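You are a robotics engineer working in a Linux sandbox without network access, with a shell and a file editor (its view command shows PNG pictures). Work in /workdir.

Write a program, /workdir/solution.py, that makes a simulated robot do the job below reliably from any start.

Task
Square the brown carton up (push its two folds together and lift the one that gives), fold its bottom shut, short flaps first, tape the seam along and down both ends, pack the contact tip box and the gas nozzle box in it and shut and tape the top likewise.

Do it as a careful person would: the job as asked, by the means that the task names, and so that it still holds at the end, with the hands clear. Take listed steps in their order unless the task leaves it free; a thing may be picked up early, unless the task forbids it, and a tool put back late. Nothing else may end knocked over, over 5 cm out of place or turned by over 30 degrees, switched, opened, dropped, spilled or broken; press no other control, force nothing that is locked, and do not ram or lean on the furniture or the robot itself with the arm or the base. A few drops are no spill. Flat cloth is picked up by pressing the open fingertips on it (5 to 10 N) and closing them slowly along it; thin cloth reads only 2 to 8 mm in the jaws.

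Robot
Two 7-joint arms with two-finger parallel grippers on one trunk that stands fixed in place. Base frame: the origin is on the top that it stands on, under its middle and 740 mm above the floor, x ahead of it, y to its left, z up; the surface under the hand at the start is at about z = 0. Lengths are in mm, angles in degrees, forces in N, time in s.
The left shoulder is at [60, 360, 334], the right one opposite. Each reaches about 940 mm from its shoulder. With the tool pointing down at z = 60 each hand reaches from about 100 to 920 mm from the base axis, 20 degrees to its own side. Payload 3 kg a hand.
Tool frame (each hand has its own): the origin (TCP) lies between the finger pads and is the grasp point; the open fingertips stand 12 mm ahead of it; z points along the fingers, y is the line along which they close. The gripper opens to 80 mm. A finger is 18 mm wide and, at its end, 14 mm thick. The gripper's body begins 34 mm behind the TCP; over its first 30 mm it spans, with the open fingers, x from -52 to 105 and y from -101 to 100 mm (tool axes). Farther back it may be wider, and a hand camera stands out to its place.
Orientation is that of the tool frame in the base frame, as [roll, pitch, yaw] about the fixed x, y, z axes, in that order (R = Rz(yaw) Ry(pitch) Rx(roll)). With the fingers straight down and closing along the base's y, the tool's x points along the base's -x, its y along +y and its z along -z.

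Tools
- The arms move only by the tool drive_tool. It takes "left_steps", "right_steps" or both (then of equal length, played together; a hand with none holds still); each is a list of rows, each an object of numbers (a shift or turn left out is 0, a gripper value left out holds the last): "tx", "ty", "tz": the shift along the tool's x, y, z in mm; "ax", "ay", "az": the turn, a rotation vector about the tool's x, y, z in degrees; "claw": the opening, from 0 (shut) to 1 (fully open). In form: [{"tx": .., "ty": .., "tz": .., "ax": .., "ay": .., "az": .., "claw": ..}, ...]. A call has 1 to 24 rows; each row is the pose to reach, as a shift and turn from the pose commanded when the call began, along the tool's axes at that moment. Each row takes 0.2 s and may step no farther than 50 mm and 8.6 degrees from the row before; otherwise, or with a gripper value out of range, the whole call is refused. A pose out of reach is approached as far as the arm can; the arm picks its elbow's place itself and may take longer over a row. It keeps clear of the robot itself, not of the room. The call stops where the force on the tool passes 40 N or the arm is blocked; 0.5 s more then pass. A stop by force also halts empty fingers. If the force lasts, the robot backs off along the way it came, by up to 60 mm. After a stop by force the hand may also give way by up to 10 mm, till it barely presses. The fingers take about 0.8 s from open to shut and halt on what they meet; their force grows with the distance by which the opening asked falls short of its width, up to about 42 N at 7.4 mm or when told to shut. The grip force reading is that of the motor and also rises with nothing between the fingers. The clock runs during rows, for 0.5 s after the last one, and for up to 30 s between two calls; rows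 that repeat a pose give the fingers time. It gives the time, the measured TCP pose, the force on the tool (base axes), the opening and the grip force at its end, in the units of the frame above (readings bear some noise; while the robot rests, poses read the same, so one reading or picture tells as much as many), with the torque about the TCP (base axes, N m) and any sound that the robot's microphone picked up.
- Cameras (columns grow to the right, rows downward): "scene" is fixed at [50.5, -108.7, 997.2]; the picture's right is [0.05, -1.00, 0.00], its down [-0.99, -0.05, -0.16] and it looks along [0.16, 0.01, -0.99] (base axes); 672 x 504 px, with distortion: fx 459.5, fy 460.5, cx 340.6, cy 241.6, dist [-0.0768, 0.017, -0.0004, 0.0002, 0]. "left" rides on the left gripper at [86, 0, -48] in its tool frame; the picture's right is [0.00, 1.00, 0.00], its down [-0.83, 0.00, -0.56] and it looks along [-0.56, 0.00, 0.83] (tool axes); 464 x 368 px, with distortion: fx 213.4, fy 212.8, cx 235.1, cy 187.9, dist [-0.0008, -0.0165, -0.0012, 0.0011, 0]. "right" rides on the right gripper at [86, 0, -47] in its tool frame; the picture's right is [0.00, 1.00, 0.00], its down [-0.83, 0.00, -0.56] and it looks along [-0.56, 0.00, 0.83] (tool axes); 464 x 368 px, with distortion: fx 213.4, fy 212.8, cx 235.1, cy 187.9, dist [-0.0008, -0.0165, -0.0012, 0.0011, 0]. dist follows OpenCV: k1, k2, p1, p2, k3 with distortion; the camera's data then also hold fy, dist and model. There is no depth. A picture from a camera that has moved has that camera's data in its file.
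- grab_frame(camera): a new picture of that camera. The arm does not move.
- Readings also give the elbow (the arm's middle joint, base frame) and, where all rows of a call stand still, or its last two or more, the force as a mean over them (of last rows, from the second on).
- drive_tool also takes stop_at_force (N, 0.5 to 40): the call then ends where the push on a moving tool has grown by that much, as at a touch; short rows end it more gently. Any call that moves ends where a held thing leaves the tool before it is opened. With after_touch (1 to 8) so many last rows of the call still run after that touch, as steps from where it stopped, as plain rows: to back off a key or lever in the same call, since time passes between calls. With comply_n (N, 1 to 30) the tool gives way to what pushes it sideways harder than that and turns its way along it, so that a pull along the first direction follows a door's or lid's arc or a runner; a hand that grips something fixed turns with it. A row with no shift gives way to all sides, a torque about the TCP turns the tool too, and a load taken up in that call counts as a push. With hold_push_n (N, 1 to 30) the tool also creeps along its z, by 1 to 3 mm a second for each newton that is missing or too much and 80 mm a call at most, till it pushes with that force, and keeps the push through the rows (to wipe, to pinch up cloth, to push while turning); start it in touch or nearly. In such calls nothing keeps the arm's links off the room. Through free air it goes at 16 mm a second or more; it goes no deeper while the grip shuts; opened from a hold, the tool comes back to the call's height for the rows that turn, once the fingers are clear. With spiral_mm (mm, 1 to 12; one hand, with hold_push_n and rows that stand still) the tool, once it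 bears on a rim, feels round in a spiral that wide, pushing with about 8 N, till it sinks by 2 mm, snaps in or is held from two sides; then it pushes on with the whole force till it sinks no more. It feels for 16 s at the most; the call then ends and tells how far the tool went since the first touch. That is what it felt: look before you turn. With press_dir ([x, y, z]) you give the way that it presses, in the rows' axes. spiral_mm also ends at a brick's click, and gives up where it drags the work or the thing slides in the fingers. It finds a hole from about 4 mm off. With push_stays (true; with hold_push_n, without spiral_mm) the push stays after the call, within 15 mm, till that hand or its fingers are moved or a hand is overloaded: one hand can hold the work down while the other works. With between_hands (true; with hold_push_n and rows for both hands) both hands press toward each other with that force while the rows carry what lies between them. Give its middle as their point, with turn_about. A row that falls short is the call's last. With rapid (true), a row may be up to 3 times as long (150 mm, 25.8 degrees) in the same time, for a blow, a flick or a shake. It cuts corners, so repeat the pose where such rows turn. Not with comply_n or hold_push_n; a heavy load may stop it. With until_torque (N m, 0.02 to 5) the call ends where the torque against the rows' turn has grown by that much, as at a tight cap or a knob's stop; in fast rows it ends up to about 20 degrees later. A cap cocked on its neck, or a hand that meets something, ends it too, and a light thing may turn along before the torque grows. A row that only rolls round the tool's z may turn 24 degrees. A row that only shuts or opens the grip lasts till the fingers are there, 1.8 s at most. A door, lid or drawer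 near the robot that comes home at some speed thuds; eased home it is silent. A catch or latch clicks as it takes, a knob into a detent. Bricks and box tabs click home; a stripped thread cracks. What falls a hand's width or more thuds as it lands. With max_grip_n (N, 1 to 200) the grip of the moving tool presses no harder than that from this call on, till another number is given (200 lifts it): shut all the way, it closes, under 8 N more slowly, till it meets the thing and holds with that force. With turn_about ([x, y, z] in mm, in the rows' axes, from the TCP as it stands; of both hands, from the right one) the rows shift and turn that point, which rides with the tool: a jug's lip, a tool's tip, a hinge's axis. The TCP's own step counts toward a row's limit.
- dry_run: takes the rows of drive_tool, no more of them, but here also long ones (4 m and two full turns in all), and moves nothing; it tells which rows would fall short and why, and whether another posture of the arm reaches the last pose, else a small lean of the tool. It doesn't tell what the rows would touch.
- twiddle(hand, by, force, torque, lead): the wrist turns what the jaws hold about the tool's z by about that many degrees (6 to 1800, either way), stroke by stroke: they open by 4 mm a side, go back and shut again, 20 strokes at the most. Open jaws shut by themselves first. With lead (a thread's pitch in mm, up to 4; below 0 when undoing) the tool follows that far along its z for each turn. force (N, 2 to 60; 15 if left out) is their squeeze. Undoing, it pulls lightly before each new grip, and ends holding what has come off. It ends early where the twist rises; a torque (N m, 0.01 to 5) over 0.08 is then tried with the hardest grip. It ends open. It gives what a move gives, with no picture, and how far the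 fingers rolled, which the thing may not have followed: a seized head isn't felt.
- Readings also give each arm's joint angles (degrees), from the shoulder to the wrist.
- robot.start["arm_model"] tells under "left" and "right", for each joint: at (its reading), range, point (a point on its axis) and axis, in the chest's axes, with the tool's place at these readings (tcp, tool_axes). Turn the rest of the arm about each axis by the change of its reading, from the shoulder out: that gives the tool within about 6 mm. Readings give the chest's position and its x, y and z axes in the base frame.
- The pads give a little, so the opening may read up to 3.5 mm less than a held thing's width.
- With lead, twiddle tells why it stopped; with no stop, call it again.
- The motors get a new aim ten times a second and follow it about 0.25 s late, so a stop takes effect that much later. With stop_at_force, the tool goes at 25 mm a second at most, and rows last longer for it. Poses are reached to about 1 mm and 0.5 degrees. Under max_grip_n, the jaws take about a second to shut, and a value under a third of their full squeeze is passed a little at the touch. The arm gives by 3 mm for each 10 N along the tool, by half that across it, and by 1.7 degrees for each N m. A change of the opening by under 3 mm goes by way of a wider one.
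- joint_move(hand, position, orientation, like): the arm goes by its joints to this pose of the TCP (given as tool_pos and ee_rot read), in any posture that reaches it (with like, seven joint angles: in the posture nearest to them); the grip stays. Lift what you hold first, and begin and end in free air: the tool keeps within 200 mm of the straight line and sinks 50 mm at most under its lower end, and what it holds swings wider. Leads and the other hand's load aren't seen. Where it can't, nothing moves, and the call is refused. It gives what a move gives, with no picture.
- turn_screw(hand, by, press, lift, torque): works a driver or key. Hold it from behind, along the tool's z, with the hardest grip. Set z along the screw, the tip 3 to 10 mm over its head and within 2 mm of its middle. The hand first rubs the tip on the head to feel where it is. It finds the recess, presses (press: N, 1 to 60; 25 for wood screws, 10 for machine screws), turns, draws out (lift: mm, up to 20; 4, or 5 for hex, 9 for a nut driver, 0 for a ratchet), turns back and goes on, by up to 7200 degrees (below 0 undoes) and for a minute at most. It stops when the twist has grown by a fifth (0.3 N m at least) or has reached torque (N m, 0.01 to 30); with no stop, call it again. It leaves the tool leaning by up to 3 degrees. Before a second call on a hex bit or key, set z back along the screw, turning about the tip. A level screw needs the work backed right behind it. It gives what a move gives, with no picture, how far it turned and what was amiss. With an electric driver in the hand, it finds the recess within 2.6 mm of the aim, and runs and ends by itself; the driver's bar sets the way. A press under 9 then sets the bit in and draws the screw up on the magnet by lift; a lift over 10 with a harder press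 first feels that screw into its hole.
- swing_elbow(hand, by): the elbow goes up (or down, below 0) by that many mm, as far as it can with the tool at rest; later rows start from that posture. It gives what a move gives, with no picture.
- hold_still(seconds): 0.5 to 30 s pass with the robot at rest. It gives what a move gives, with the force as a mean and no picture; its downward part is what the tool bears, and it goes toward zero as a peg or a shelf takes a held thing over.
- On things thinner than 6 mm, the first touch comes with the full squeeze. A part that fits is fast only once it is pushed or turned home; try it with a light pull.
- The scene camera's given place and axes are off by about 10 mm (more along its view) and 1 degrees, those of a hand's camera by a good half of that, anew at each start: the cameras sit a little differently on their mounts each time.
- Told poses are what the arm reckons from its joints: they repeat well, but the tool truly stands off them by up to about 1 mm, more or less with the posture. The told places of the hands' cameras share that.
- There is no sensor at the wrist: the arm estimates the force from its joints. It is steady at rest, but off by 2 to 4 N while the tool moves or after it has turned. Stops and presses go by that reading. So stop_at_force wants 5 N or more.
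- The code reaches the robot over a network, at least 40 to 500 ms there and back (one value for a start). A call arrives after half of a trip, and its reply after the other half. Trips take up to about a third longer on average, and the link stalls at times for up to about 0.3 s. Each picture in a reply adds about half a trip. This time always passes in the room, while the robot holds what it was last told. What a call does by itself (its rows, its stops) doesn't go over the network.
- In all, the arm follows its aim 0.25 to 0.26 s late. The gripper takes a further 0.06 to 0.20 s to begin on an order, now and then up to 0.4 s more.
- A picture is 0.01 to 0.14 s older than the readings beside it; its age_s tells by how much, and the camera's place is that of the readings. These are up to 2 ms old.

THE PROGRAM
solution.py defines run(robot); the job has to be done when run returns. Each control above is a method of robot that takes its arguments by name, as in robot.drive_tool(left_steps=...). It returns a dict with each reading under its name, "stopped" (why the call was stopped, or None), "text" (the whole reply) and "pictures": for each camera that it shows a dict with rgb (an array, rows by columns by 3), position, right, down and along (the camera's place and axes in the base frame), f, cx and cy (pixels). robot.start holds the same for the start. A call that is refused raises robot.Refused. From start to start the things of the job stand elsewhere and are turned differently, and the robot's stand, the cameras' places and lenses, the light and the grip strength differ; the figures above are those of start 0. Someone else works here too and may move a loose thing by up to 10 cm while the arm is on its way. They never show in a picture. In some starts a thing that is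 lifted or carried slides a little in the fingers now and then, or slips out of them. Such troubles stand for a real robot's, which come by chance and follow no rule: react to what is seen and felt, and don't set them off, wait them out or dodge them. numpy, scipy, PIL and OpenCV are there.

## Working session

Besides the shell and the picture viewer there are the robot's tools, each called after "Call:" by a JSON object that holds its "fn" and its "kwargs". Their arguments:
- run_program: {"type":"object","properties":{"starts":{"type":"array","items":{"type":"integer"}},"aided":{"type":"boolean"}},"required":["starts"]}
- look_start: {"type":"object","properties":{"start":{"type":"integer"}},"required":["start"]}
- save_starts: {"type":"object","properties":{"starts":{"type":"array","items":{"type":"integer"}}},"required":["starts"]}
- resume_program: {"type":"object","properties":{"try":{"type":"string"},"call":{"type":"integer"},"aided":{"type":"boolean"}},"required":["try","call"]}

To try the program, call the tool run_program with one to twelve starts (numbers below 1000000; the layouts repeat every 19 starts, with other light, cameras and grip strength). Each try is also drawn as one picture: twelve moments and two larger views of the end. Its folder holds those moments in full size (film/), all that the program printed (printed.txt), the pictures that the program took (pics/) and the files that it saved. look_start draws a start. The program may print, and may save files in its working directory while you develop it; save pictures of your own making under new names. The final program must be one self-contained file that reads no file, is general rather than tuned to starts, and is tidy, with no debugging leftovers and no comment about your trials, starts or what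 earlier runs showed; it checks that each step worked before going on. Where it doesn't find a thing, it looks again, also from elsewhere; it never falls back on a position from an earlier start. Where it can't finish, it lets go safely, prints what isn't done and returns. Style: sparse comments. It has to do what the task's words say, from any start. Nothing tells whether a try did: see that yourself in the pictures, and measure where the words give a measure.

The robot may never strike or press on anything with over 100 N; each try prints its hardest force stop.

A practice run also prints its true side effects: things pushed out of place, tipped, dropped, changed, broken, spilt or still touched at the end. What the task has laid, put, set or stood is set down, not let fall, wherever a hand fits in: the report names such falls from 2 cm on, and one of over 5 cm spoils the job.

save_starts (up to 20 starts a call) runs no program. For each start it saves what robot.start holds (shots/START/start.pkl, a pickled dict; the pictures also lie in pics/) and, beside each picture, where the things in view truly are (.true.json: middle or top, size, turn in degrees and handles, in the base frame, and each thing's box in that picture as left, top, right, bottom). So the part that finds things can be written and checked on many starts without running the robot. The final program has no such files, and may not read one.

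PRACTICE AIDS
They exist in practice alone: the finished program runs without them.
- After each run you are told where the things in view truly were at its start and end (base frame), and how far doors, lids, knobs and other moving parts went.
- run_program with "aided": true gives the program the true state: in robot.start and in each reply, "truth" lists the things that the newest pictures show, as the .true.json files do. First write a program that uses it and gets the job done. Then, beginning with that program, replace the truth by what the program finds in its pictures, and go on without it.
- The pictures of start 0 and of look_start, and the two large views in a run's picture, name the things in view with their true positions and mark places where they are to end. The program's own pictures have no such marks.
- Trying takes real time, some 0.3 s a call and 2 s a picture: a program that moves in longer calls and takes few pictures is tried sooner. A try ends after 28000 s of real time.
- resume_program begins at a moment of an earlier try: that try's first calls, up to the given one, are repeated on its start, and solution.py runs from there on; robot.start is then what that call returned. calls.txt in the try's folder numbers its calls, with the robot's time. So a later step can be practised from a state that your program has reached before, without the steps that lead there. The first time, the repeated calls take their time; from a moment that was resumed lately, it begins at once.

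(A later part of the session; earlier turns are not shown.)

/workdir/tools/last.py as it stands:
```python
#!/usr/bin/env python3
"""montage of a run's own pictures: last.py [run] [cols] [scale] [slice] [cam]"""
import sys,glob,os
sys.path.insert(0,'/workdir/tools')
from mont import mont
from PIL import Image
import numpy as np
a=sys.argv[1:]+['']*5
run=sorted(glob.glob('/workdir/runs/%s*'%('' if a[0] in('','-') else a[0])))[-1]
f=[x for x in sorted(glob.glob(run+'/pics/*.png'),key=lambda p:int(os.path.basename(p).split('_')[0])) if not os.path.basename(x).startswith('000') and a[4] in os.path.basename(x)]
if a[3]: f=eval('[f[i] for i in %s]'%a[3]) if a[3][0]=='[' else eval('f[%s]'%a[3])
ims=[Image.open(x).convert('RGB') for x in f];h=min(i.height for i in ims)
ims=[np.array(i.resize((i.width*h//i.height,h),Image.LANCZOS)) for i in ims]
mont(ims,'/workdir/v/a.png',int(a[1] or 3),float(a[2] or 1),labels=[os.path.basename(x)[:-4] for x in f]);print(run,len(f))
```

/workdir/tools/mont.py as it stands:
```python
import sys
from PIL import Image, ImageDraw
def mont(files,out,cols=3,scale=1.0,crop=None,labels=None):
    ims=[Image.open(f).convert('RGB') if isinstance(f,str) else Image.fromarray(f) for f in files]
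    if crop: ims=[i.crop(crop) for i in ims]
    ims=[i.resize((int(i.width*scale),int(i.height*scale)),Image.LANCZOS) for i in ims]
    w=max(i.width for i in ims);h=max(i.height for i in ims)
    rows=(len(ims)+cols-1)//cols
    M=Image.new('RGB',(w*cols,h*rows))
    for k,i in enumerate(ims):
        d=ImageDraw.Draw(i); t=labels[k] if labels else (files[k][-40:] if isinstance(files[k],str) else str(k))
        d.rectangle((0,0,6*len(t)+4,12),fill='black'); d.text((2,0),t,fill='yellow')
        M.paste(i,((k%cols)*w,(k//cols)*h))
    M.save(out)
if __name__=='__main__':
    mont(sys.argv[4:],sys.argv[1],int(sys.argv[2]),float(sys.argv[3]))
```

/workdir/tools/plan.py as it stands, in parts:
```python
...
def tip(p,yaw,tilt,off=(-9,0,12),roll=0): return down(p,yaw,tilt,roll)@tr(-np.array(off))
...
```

View /workdir/v/a.png

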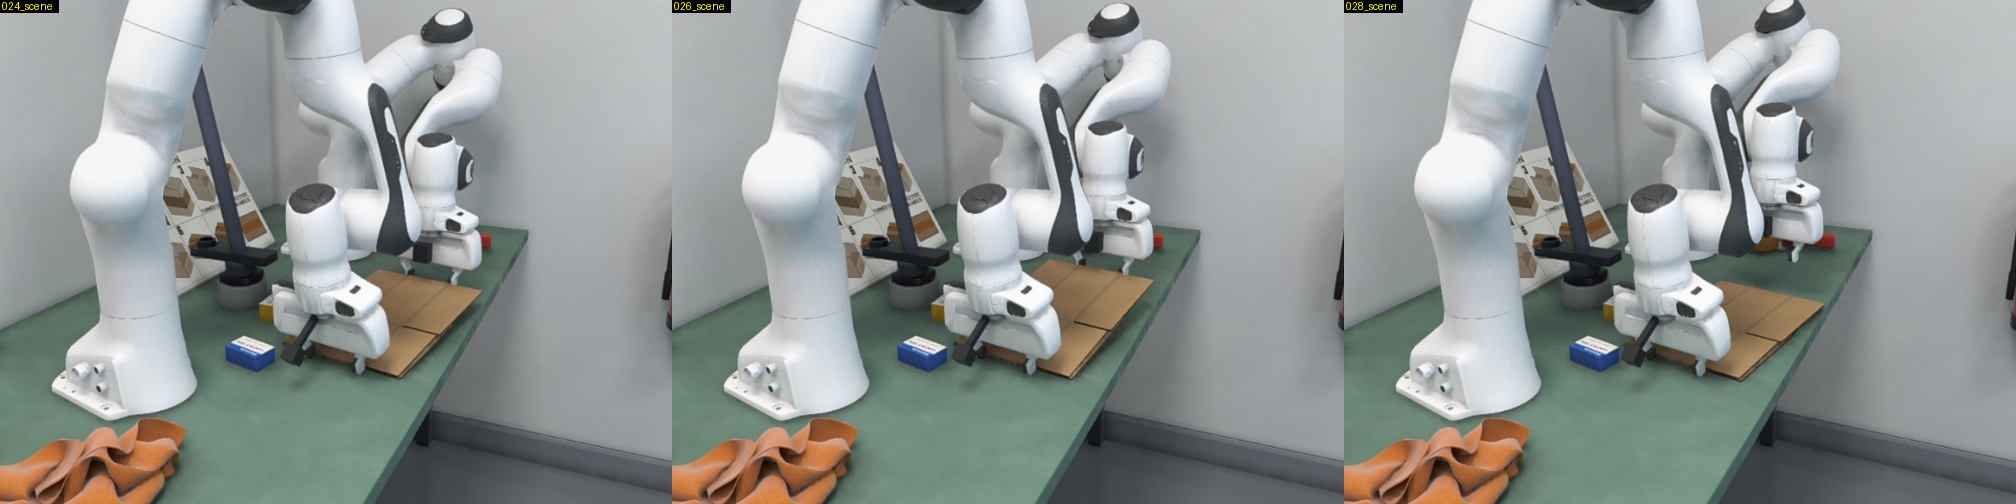

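```bash
cd /workdir; cat > solution.py <<'E'
import sys; sys.path.insert(0,'/workdir/tools')
from plan import *
def run(robot):
    b=Bot(robot)
    C=tr(302,-64,0)@rz(81)
    L=lambda x,z,t=0:C@tip([x,0,z],180,-t)
    R=lambda x,z,t=10:C@tip([x,0,z],0,-t)
    b.go(left=[L(255,8,-8)],right=[R(-112,1)],v=25)
    b.go(right=R(-100,1),v=3)
    for x,z in((240,8),(237,8.5),(234,9),(231,10),(228,11),(226,13)):
        b.go(left=L(x,z,-8),v=3);b.pic('left')
    b.pic('scene')
E
```

```text
(no output)
```

Call:
{"fn": "resume_program", "kwargs": {"try": "012_start7", "call": 9, "aided": true}}

```text
start 7: the program ran to its end; ended at 35 s after 15 calls; force stops 1, the hardest at 40 N; side effects: carton is still touched; carton back is still touched; carton left is still touched; picture: runs/013_start7/film.png
truly, at the start (base frame, mm): contact tip box middle [154.0, -220.0, 14.0], turned 167.0 degrees; brown carton inside top [196.0, 168.0, 74.0], turned 21.0 degrees; gas nozzle box middle [101.0, -29.0, 18.0], turned -88.0 degrees; red tape gun middle [246.0, 475.0, 29.0], turned 180.0 degrees; brown carton back top flap middle [283.0, 331.0, 11.0], turned to 0.0 degrees (shut 90.0, open 0.0); brown carton back wall middle [312.0, 255.0, 11.0], turned to 178.0 degrees (shut 90.0, open 0.0); brown carton front top flap middle [152.0, 280.0, 2.0], turned to 0.0 degrees (shut 90.0, open 0.0); brown carton right bottom flap middle [368.0, 194.0, 4.0], turned to -0.0 degrees (shut 90.0, open 0.0); brown carton left top flap middle [126.0, 266.0, 8.0], turned to 0.0 degrees (shut 90.0, open 0.0); brown carton back bottom flap middle [342.0, 180.0, 11.0], turned to 0.0 degrees (shut 90.0, open 0.0); brown carton left wall middle [154.0, 194.0, 8.0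], turned to 2.0 degrees (shut 90.0, open 0.0)
truly, at the end (base frame, mm): brown carton middle [302.0, -72.0, 3.0], turned 81.0 degrees; contact tip box middle [154.0, -220.0, 14.0], turned 167.0 degrees; brown carton inside top [341.0, -79.0, 75.0], turned 81.0 degrees; gas nozzle box middle [101.0, -29.0, 18.0], turned -88.0 degrees; brown carton right wall middle [329.0, 96.0, 7.0], turned to 2.0 degrees (shut 90.0, open 0.0); brown carton left wall middle [297.0, -102.0, 9.0], turned to 2.0 degrees (shut 90.0, open 0.0); brown carton back wall middle [324.0, 66.0, 13.0], turned to 178.0 degrees (shut 90.0, open 0.0); brown carton right top flap middle [252.0, 108.0, 7.0], turned to -0.0 degrees (shut 90.0, open 0.0); brown carton left top flap middle [221.0, -89.0, 9.0], turned to 0.0 degrees (shut 90.0, open 0.0); brown carton right bottom flap middle [405.0, 84.0, 7.0], turned to -0.0 degrees (shut 90.0, open 0.0); brown carton left bottom flap middle [374.0, -114.0, 9.0], turned to 0.0 degrees (shut 90.0, open 0.0); brown carton back top flap middle [244.0, 79.0, 13.0], turned to 0.0 degrees (shut 90.0, open 0.0); brown carton back bottom flap middle [404.0, 54.0, 13.0], turned to 0.1 degrees (shut 90.0, open 0.0); brown carton front top flap middle [222.0, -59.0, 3.0], turned to 0.1 degrees (shut 90.0, open 0.0); brown carton front bottom flap middle [382.0, -85.0, 3.0], turned to 0.1 degrees (shut 90.0, open 0.0); red tape gun middle [246.0, 475.0, 29.0], turned 180.0 degrees
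truly, parts that move: brown carton back top flap turns from 90 (shut) to 0 (open) degrees: 0 at the start, 0 to 0 on the way, 0 at the end; brown carton back wall turns from 90 (shut) to 0 (open) degrees: 178 at the start, 178 to 178 on the way, 178 at the end; brown carton front top flap turns from 90 (shut) to 0 (open) degrees: 0 at the start, 0 to 0.1 on the way, 0.1 at the end; brown carton right bottom flap turns from 90 (shut) to 0 (open) degrees: -0 at the start, -0 to -0 on the way, -0 at the end; brown carton left top flap turns from 90 (shut) to 0 (open) degrees: 0 at the start, 0 to 0 on the way, 0 at the end; brown carton back bottom flap turns from 90 (shut) to 0 (open) degrees: 0 at the start, 0 to 0.1 on the way, 0.1 at the end; brown carton left wall turns from 90 (shut) to 0 (open) degrees: 2 at the start, 2 to 2 on the way, 2 at the end; brown carton front bottom flap turns from 90 (shut) to 0 (open) degrees: 0.1 at the start, 0.1 to 0.1 on the way, 0.1 at the end
:1, the hardest at 40 N
   T: c back bot=0; c back top=0; c back wall=178; c front bot=0; c front top=0; c inside@[342.0, -72.0, 74.0] yaw81.0; c left bot=0; c left top=0; c left wall=2; c right bot=-0; c right top=-0; c right wall=2; c@[303.0, -66.0, 2.0] yaw81.0 tilt0; red tape gun@[246.0, 475.0, 29.0] yaw180.0 tilt0
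29.6  l p[340.5 176.5  21.1] err[ 0.8  2.2 -1. ] 0.4d F[0.7 6.  1.9] M[0.01, 0.08, -0.23] w79.9 q[ 138  -40 -119  154  -85   42   -3]  stops so far:1, the hardest at 40 N
   T: c back bot=0; c back top=0; c back wall=178; c front bot=0; c front top=0; c inside@[342.0, -74.0, 74.0] yaw81.0; c left bot=0; c left top=0; c left wall=2; c right bot=-0; c right top=-0; c right wall=2; c@[303.0, -68.0, 2.0] yaw81.0 tilt0; red tape gun@[246.0, 475.0, 29.0] yaw180.0 tilt0
31.1  l p[340.2 175.   22.1] err[ 0.9  3.7 -1. ] 0.5d F[ 1.3 10.   1.9] M[0.19, 0.01, -0.35] w79.9 q[ 138  -40 -119  154  -85   43   -3]  stops so far:1, the hardest at 40 N
   T: c back bot=0; c back top=0; c back wall=178; c front bot=0; c front top=0; c inside@[341.0, -76.0, 74.0] yaw81.0; c left bot=0; c left top=0; c left wall=2; c right bot=-0; c right top=-0; c right wall=2; c@[302.0, -69.0, 2.0] yaw81.0 tilt0; red tape gun@[246.0, 475.0, 29.0] yaw180.0 tilt0
32.6  l p[340.4 173.5  23.1] err[ 1.6  5.2 -1. ] 0.6d F[ 1.5 12.8  1.7] M[0.21, 0.01, -0.28] w79.9 q[ 138  -40 -118  154  -84   43   -3]  stops so far:1, the hardest at 40 N
   T: c back bot=0; c back top=0; c back wall=178; c front bot=0; c front top=0; c inside@[341.0, -78.0, 74.0] yaw81.0; c left bot=0; c left top=0; c left wall=2; c right bot=-0; c right top=-0; c right wall=2; c@[302.0, -71.0, 2.0] yaw81.0 tilt0; red tape gun@[246.0, 475.0, 29.0] yaw180.0 tilt0
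33.9  l p[339.9 172.4  25. ] err[ 1.4  6.  -1.1] 0.7d F[ 2.  15.3  1.9] M[0.06, -0.02, -0.31] w79.9 q[ 138  -39 -118  154  -84   43   -3]  stops so far:1, the hardest at 40 N
   T: c back bot=0; c back top=0; c back wall=178; c front bot=0; c front top=0; c inside@[341.0, -79.0, 75.0] yaw81.0; c left bot=0; c left top=0; c left wall=2; c right bot=-0; c right top=-0; c right wall=2; c@[302.0, -72.0, 3.0] yaw81.0 tilt1; red tape gun@[246.0, 475.0, 29.0] yaw180.0 tilt0
   T: c back bot=0; c back top=0; c back wall=178; c front bot=0; c front top=0; c inside@[341.0, -79.0, 75.0] yaw81.0; c left bot=0; c left top=0; c left wall=2; c right bot=-0; c right top=-0; c right wall=2; c@[302.0, -72.0, 3.0] yaw81.0 tilt1; red tape gun@[246.0, 475.0, 29.0] yaw180.0 tilt0
```

```bash
cd /workdir; tools/last.py - 3 1.2 -3:; cut -c1-200 $(ls -d runs/* | tail -1)/printed.txt | head -8
```

```text
/workdir/runs/013_start7 3
22.8  l p[342.7 195.9  24.3] err[-0.3  0.9  3.2] 0.5d F[-0.2 -1.4  1.3] M[0.24, 0.1, -0.11] w79.9 q[ 134  -38 -119  156  -85   40   -6] stopped in row 5 (right hand): the force on the tool passed its 
22.8  r p[ 282.1 -185.5   14.3] err[-0.7 -0.1  3. ] 0.6d F[ 1.6 -5.6  0.8] M[0.5, 0.27, 0.09] w79.9 q[  30   20   16  154  133    2 -170] stopped in row 5 (right hand): the force on the tool passed it
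24.5  r p[ 284.1 -175.5   13.8] err[-0.5 -1.9  2.5] 0.4d F[-0.7 -8.4  5.6] M[0.42, -0.27, -0.04] w79.9 q[  32   21   15  152  134    0 -169]  stops so far:1, the hardest at 40 N
26.6  l p[340.  180.2  20.9] err[-0.7  0.  -0.2] 0.2d F[ 0.9 -0.4  1.8] M[0.22, 0.18, 0.01] w79.9 q[ 137  -39 -119  154  -86   42   -4]  stops so far:1, the hardest at 40 N
   T: c back bot=0; c back top=0; c back wall=178; c front bot=0; c front top=0; c inside@[342.0, -71.0, 74.0] yaw81.0; c left bot=0; c left top=0; c left wall=2; c right bot=-0; c right top=-0; c rig
28.1  l p[340.7 178.9  21.1] err[ 0.5  1.7 -0.5] 0.3d F[0.9 2.7 2.4] M[0.11, 0.06, -0.16] w79.9 q[ 138  -39 -119  154  -85   42   -4]  stops so far:1, the hardest at 40 N
   T: c back bot=0; c back top=0; c back wall=178; c front bot=0; c front top=0; c inside@[342.0, -72.0, 74.0] yaw81.0; c left bot=0; c left top=0; c left wall=2; c right bot=-0; c right top=-0; c rig
29.6  l p[340.5 176.5  21.1] err[ 0.8  2.2 -1. ] 0.4d F[0.7 6.  1.9] M[0.01, 0.08, -0.23] w79.9 q[ 138  -40 -119  154  -85   42   -3]  stops so far:1, the hardest at 40 N
```

View /workdir/v/a.png

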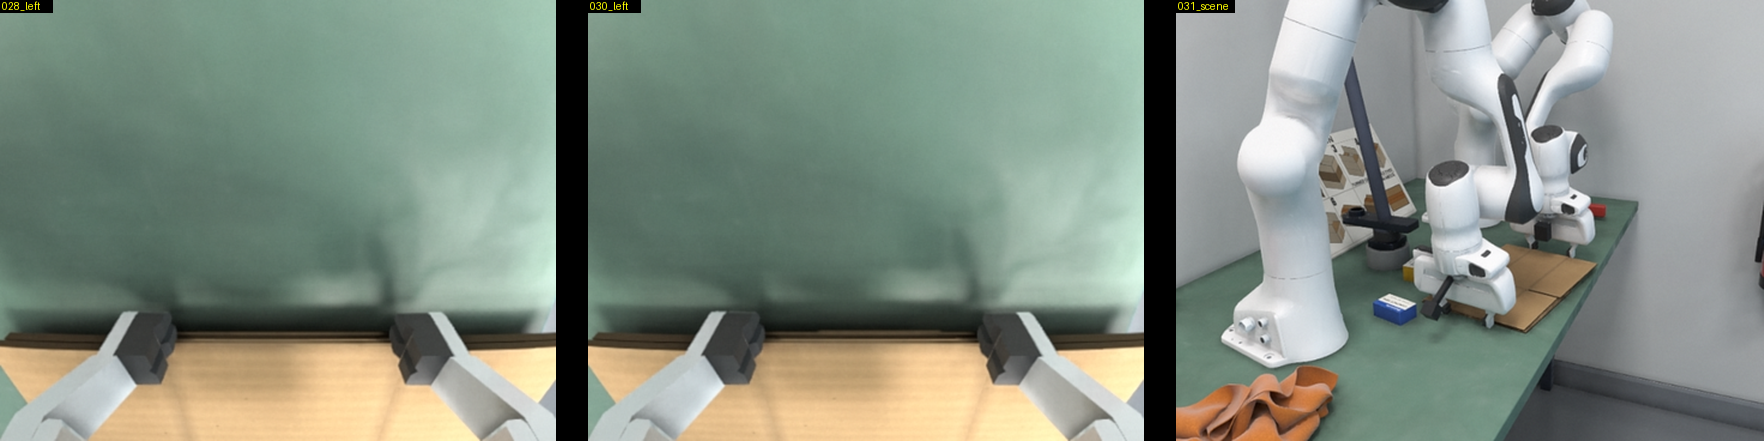

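```bash
cd /workdir; ls; ls runs; cat solution.py
```

```text
pics
runs
shots
solution.py
start0
tools
v
002_start17
003_start17
004_start17
005_start17
006_start17
007_start9
008_start9
009_start9
010_start18
011_start7
012_start7
013_start7
import sys; sys.path.insert(0,'/workdir/tools')
from plan import *
def run(robot):
    b=Bot(robot)
    C=tr(302,-64,0)@rz(81)
    L=lambda x,z,t=0:C@tip([x,0,z],180,-t)
    R=lambda x,z,t=10:C@tip([x,0,z],0,-t)
    b.go(left=[L(255,8,-8)],right=[R(-112,1)],v=25)
    b.go(right=R(-100,1),v=3)
    for x,z in((240,8),(237,8.5),(234,9),(231,10),(228,11),(226,13)):
        b.go(left=L(x,z,-8),v=3);b.pic('left')
    b.pic('scene')
```

```bash
cd /workdir/tools; cat lib1.py; cat plan.py; cat kin.py
```

```text
import pickle, numpy as np, os, sys, json, time
from scipy.spatial.transform import Rotation as Rot
np.set_printoptions(precision=1,suppress=True,linewidth=200)
inv=np.linalg.inv
def tr(x=0,y=0,z=0):
    T=np.eye(4);T[:3,3]=x if np.ndim(x) else (x,y,z);return T
def rot(ax,deg):
    T=np.eye(4);v=np.eye(3)['xyz'.index(ax)] if isinstance(ax,str) else np.array(ax)/np.linalg.norm(ax)
    T[:3,:3]=Rot.from_rotvec(v*deg,degrees=True).as_matrix();return T
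rx=lambda d:rot('x',d);ry=lambda d:rot('y',d);rz=lambda d:rot('z',d)
def down(p,yaw,tilt=0,roll=0): return tr(p)@rz(yaw)@rx(roll)@ry(180+tilt)
def lookat(target,dist,yaw,tilt):
    T=down([0,0,0],yaw,tilt)
    T[:3,3]=np.array(target)-T[:3,:3]@(np.array([86,0,-48])+dist*np.array([-.56,0,.83]));return T
def rv(T): return Rot.from_matrix(T[:3,:3]).as_rotvec(degrees=True)
def gap(A,B): return np.linalg.norm(A[:3,3]-B[:3,3]),np.linalg.norm(rv(A[:3,:3].T@B[:3,:3]))
def mix(A,B,s):
    T=np.eye(4);T[:3,:3]=A[:3,:3]@Rot.from_rotvec(rv(A[:3,:3].T@B[:3,:3])*s,degrees=True).as_matrix();T[:3,3]=A[:3,3]+(B[:3,3]-A[:3,3])*s;return T
class Bot:
    def __init__(s,robot):
        s.robot=robot;s.r=robot.start;s.cmd={a:s.pose(a) for a in('left','right')};s.v=True
    def pose(s,a):
        T=np.eye(4);T[:3,:3]=Rot.from_euler('xyz',s.r[a+'_ee_rot'],degrees=True).as_matrix();T[:3,3]=s.r[a+'_tool_pos'];return T
    def F(s,a): return np.array(s.r[a+'_ft_force'])
    def log(s,arms,tag=''):
        r=s.r
        for a in arms:
            print(f"{r['time']:.1f} {tag} {a[0]} p{np.array(r[a+'_tool_pos'])} err{s.pose(a)[:3,3]-s.cmd[a][:3,3]} {gap(s.pose(a),s.cmd[a])[1]:.1f}d F{s.F(a)} M{r[a+'_ft_torque']} w{r[a+'_grip_width']} q{np.round(r[a+'_joint angles']).astype(int)}",r['stopped'] or '',*[f'{k}:{v}' for k,v in r.items() if not k.startswith(('left','right','chest','time','text','stopped','truth','pictures'))])
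    def go(s,left=None,right=None,v=45,w=8.2,claw={},hold=0,tag='',**kw):
        way={a:(p if isinstance(p,list) else [p]) for a,p in(('left',left),('right',right)) if p is not None}
        n=max(len(p) for p in way.values())
        way={a:[s.cmd[a]]+p+[p[-1]]*(n-len(p)) for a,p in way.items()}
        rows={a:[] for a in way}
        for i in range(n):
            m=max(int(max(g[0]/v,g[1]/w)-1e-6)+1 for g in(gap(p[i],p[i+1]) for p in way.values()))
            for a,p in way.items(): rows[a]+=[mix(p[i],p[i+1],k/m) for k in range(1,m+1)]
        for a in rows: rows[a]+=[rows[a][-1]]*hold
        N=len(rows[a])
        for i in range(0,N,24):
            arg={}
            for a in rows:
                arg[a+'_steps']=[]
                for T in rows[a][i:i+24]:
                    D=inv(s.cmd[a])@T;d=dict(zip(('tx','ty','tz','ax','ay','az'),map(float,np.r_[D[:3,3],rv(D)])))
                    if a in claw:d['claw']=claw[a]/80
                    arg[a+'_steps'].append(d)
            r0=s.r
            s.r=s.robot.drive_tool(**arg,**kw)
            with open('moves.pkl','ab') as f:
                for a in rows: pickle.dump((a,r0[a+'_joint angles'],rows[a][i:i+24],s.r[a+'_joint angles'],s.pose(a),s.r['time']-r0['time']),f)
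            for a in rows: s.cmd[a]=rows[a][i:i+24][-1]
            if s.v:s.log(rows,tag)
            bad=False
            for a in rows:
                g=gap(s.pose(a),s.cmd[a])
                if s.r['stopped'] or g[0]>15 or g[1]>6 or 'hold_push_n' in kw: s.cmd[a]=s.pose(a);bad=True
            if bad and 'hold_push_n' not in kw: return False
        return True
    def grip(s,a,w,**kw): return s.go(**{a:s.cmd[a]},claw={a:w},tag='grip',**kw)
    def joint(s,a,T,like=None):
        kw={} if like is None else dict(like=[float(x) for x in like])
        s.r=s.robot.joint_move(hand=a,position=T[:3,3].tolist(),orientation=Rot.from_matrix(T[:3,:3]).as_euler('xyz',degrees=True).tolist(),**kw)
        s.cmd[a]=T;s.log([a],'joint')
        if gap(s.pose(a),T)[0]>3:s.cmd[a]=s.pose(a)
    def wait(s,t=.5):
        s.r=s.robot.hold_still(seconds=t);s.log(('left','right'),'wait')
    def pic(s,*cams):
        for c in cams:
            r=s.robot.grab_frame(camera=c)
            if 'truth' in r: s.truth(r)
        return r['pictures'][c]
    def truth(s,r):
        o=[]
        for t in r['truth']:
            n=t['name'].replace('brown carton','c').replace(' flap','').replace('bottom','bot')
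            if 'now' in t:o.append(f"{n}={t['now']:.0f}")
            elif 'centre' in t and n in('c','red tape gun'):o.append(f"{n}@{t['centre']} yaw{t['yaw']} tilt{t['tilt']}")
            elif 'top' in t:o.append(f"{n}@{t['top']} yaw{t['yaw']}")
            elif not any(k in n for k in('box','leaflet','blanket','tray')):o.append(str(t))
        print('   T:','; '.join(sorted(o)))
def gun(p,al,yaw=0):
    B=np.eye(4);B[:3,:3]=np.array([[-1,0,0],[0,0,1],[0,1,0]]).T
    return tr(p)@rz(yaw)@B@rz(-al)@tr(-141,50,0)
import sys;sys.path.insert(0,'/workdir/tools')
from kin import *;from lib1 import *
def dense(way,v=25,w=8):
    out=[way[0]]
    for A,B in zip(way,way[1:]):
        g=gap(A,B);m=int(max(g[0]/v,g[1]/w))+1;out+=[mix(A,B,k/m) for k in range(1,m+1)]
    return out
def seg(C,a,b):
    a=np.array(a,float);d=np.array(b)-a;t=np.clip((C-a)@d/(d@d),0,1);return np.linalg.norm(C-a-t[...,None]*d,axis=-1)
def clear(arm,Q,parts=False):
    C,R=balls(arm,Q);s=SIDE[arm]
    own=(seg(C[...,8:,:],(60,360*s,40),(60,360*s,334))-R[8:]-70).min(-1)
    fold=(np.linalg.norm(C[...,14:,None,:]-C[...,None,:4,:],axis=-1)-R[14:,None]-R[:4]).min((-1,-2))
    oth=(seg(C,(60,-360*s,40),(60,-360*s,334))-R-90).min(-1)
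    pole=np.minimum(seg(C,(0,0,0),(0,0,100))-R-50,seg(C,(0,0,100),(-250,0,1000))-R-25).min(-1)
    wall=np.minimum(690-np.abs(C[...,1])-R,C[...,0]+300-R).min(-1)
    tab=(C[...,:15,2]-R[:15]).min(-1)
    P=np.stack([own,fold,oth,pole,wall,tab],-1)
    return P if parts else P.min(-1)
def best(arm,way,step=6,n=1,ok=None):
    path=dense(way);Q=postures(arm,path[0],step)
    if not len(Q): return -99,None
    Q=Q[(margin(Q)>2)&(clear(arm,Q)>-10)]
    if ok is not None and len(Q): Q=Q[ok(Q)]
    if not len(Q): return -98,None
    P=track(arm,Q,path,it=2)
    jump=np.abs(np.diff(P,axis=1)).max((1,2)) if len(path)>1 else 0*Q[:,0]
    sc=np.minimum(np.minimum(margin(P).min(1),clear(arm,P).min(1)/2+5),40-jump)
    k=np.argsort(-sc)
    return (sc[k[0]],P[k[0]]) if n==1 else (sc[k[:n]],P[k[:n]])
def show(arm,way,tag='',**kw):
    s,P=best(arm,way,**kw)
    if P is None: print(tag,arm,'none');return
    print(tag,arm,'%.0f'%s,P[0].round().astype(int),P[-1].round().astype(int),'m%.0f'%margin(P).min(),clear(arm,P,True).min(0).round().astype(int));return P
def tip(p,yaw,tilt,off=(-9,0,12),roll=0): return down(p,yaw,tilt,roll)@tr(-np.array(off))
def prep(b,arm,way,good=10,step=4):
    q=np.array(b.r[arm+'_joint angles']);P=track(arm,q,dense([b.cmd[arm]]+way),it=2)[0]
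    s0=min(margin(P[2:]).min() if len(P)>2 else 99,clear(arm,P).min()/2+5,40-np.abs(np.diff(P,axis=0)).max())
    if s0>=good: b.go(**{arm:way[0]});return
    def ok(Q):
        L=q+(Q[:,None]-q)*np.linspace(0.1,1,10)[:,None];return clear(arm,L).min(1)>0
    sc,Ps=best(arm,way,step,400,ok)
    k=np.argmax(np.minimum(sc,good+3)-np.abs(Ps[:,0]-q).max(1)/60)
    print('prep',arm,'%.0f -> %.0f'%(s0,sc[k]),Ps[k,0].round())
    b.joint(arm,way[0],like=Ps[k,0])
import numpy as np
LO=np.array([-164,-99,-164,6,-164,-33,-209.]);HI=np.array([164,99,164,174,164,179,119.])
SIDE={'left':1,'right':-1}
def frames(arm,J):
    """joint frames (...,8,4,4), the last is the tool"""
    J=np.radians(np.asarray(J,float));m=-SIDE[arm]
    q=J*[m,1,m,-1,m,-1,m]+[0,0,0,0,0,np.pi,0]
    T=np.broadcast_to(np.eye(4),q.shape[:-1]+(4,4)).copy();T[...,:3,3]=(60,360*SIDE[arm],0);out=[]
    for i,(a,d,sa) in enumerate(((0,334,0),(0,0,-1),(0,316,1),(82.5,0,1),(-82.5,384,-1),(0,0,1),(88,0,1))):
        c,s=np.cos(q[...,i]),np.sin(q[...,i]);ca=1-abs(sa);A=np.zeros_like(T)
        A[...,0,0]=c;A[...,0,1]=-s;A[...,0,3]=a
        A[...,1,0]=s*ca;A[...,1,1]=c*ca;A[...,1,2]=-sa;A[...,1,3]=-d*sa
        A[...,2,0]=s*sa;A[...,2,1]=c*sa;A[...,2,2]=ca;A[...,2,3]=d*ca;A[...,3,3]=1
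        T=T@A;out.append(T)
    out.append(T@np.array([[-1,0,0,0],[0,-1,0,0],[0,0,1,207],[0,0,0,1.]]))
    return np.stack(out,-3)
def postures(arm,T,step=4,q7=None):
    """all joint solutions, sampled over the last joint (closed form)"""
    m=-SIDE[arm]
    J7=np.arange(LO[6]+1,HI[6],step) if q7 is None else np.atleast_1d(q7).astype(float)
    t=np.radians(J7*m);S=np.array([60,360*SIDE[arm],334.])
    z7=T[:3,2];p7=T[:3,3]-207*z7
    x6=-np.outer(np.cos(t),T[:3,0])+np.outer(np.sin(t),T[:3,1]);W=p7-88*x6
    y6=-z7;z6=np.cross(x6,y6)
    D=S-W;L=np.linalg.norm(D,axis=1);a1,a2=np.hypot(316,82.5),np.hypot(384,82.5)
    b1,b2=np.arctan2(82.5,316),np.arctan2(82.5,384)
    with np.errstate(invalid='ignore',divide='ignore'):
        j4=np.pi+b1+b2-np.arccos((a1*a1+a2*a2-L*L)/(2*a1*a2))
        u=82.5-82.5*np.cos(j4)+316*np.sin(j4);w=384+316*np.cos(j4)+82.5*np.sin(j4)
        dx,dy,dz=(D*x6).sum(1),D@y6,(D*z6).sum(1);out=[]
        for s6 in(1,-1):
            q6=np.arctan2(dx,dy)+s6*np.arccos(-w/np.hypot(dx,dy))
            z5=np.sin(q6)[:,None]*x6+np.cos(q6)[:,None]*y6;x5=np.cos(q6)[:,None]*x6-np.sin(q6)[:,None]*y6;y5=np.cross(z5,x5)
            x4=(D+w[:,None]*z5)/u[:,None];q5=np.arctan2(-(x4*y5).sum(1),(x4*x5).sum(1))
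            z3=np.cos(j4)[:,None]*z5-np.sin(j4)[:,None]*x4;x3=np.cos(j4)[:,None]*x4+np.sin(j4)[:,None]*z5
            for s2 in(1,-1):
                q2=s2*np.arccos(np.clip(z3[:,2],-1,1));q1=np.arctan2(s2*z3[:,1],s2*z3[:,0])
                z2=np.stack([-np.sin(q1),np.cos(q1),0*q1],1);x2=np.cross(z2,z3)
                q3=np.arctan2((x3*z2).sum(1),(x3*x2).sum(1))
                j6=(np.pi-q6+np.pi/2)%(2*np.pi)-np.pi/2
                out.append(np.degrees(np.stack([q1*m,q2,q3*m,j4,q5*m,j6,t*m],1)))
    Q=np.concatenate(out);return Q[((Q>=LO)&(Q<=HI)).all(1)]

def margin(Q): return np.minimum(Q-LO,HI-Q).min(-1)
def balls(arm,Q):
    """spheres on the moving links: centres (...,n,3), radii"""
    F=frames(arm,Q);C=[];R=[]
    def add(i,p,r): C.append(F[...,i,:3,:3]@np.array(p,float)+F[...,i,:3,3]);R.append(r)
    for z in(-230,-160,-90,-30): add(2,(0,0,z),62)
    add(3,(0,0,-35),62);add(3,(0,0,35),62)
    for z in(-290,-230):add(4,(0,0,z),58)
    for z,y in((-170,50),(-110,75),(-55,85)):add(4,(0,y,z),38)
    add(4,(0,60,0),52);add(5,(0,0,0),52);add(6,(0,0,-10),52);add(6,(0,0,50),46);add(7,(0,0,-115),48)
    for y in(-72,-36,0,36,72):add(7,(0,y,-62),32)
    add(7,(86,0,-50),22);add(7,(0,0,-8),20)
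    return np.stack(C,-2),np.array(R,float)
from scipy.spatial.transform import Rotation as Rot
def jac(arm,F):
    m=-SIDE[arm];ax=F[...,:7,:3,2]*np.array([m,1,m,-1,m,-1,m])[:,None]
    return np.swapaxes(np.concatenate([np.cross(ax,F[...,7:,:3,3]-F[...,:7,:3,3])/1000,ax],-1),-1,-2)
def track(arm,Q,path,it=3,w=np.ones(7),bias=None):
    Q=np.array(Q,float,ndmin=2);out=[]
    for T in path:
        for _ in range(it):
            F=frames(arm,Q);J=jac(arm,F)*w
            e=np.c_[(T[:3,3]-F[:,7,:3,3])/1000,Rot.from_matrix(T[:3,:3]@np.swapaxes(F[:,7,:3,:3],1,2)).as_rotvec()]
            d=np.swapaxes(J,1,2)@np.linalg.solve(J@np.swapaxes(J,1,2)+1e-5*np.eye(6),e[...,None])
            Q=Q+np.degrees(d[...,0])*w
        out.append(Q)
    return np.stack(out,1)
```

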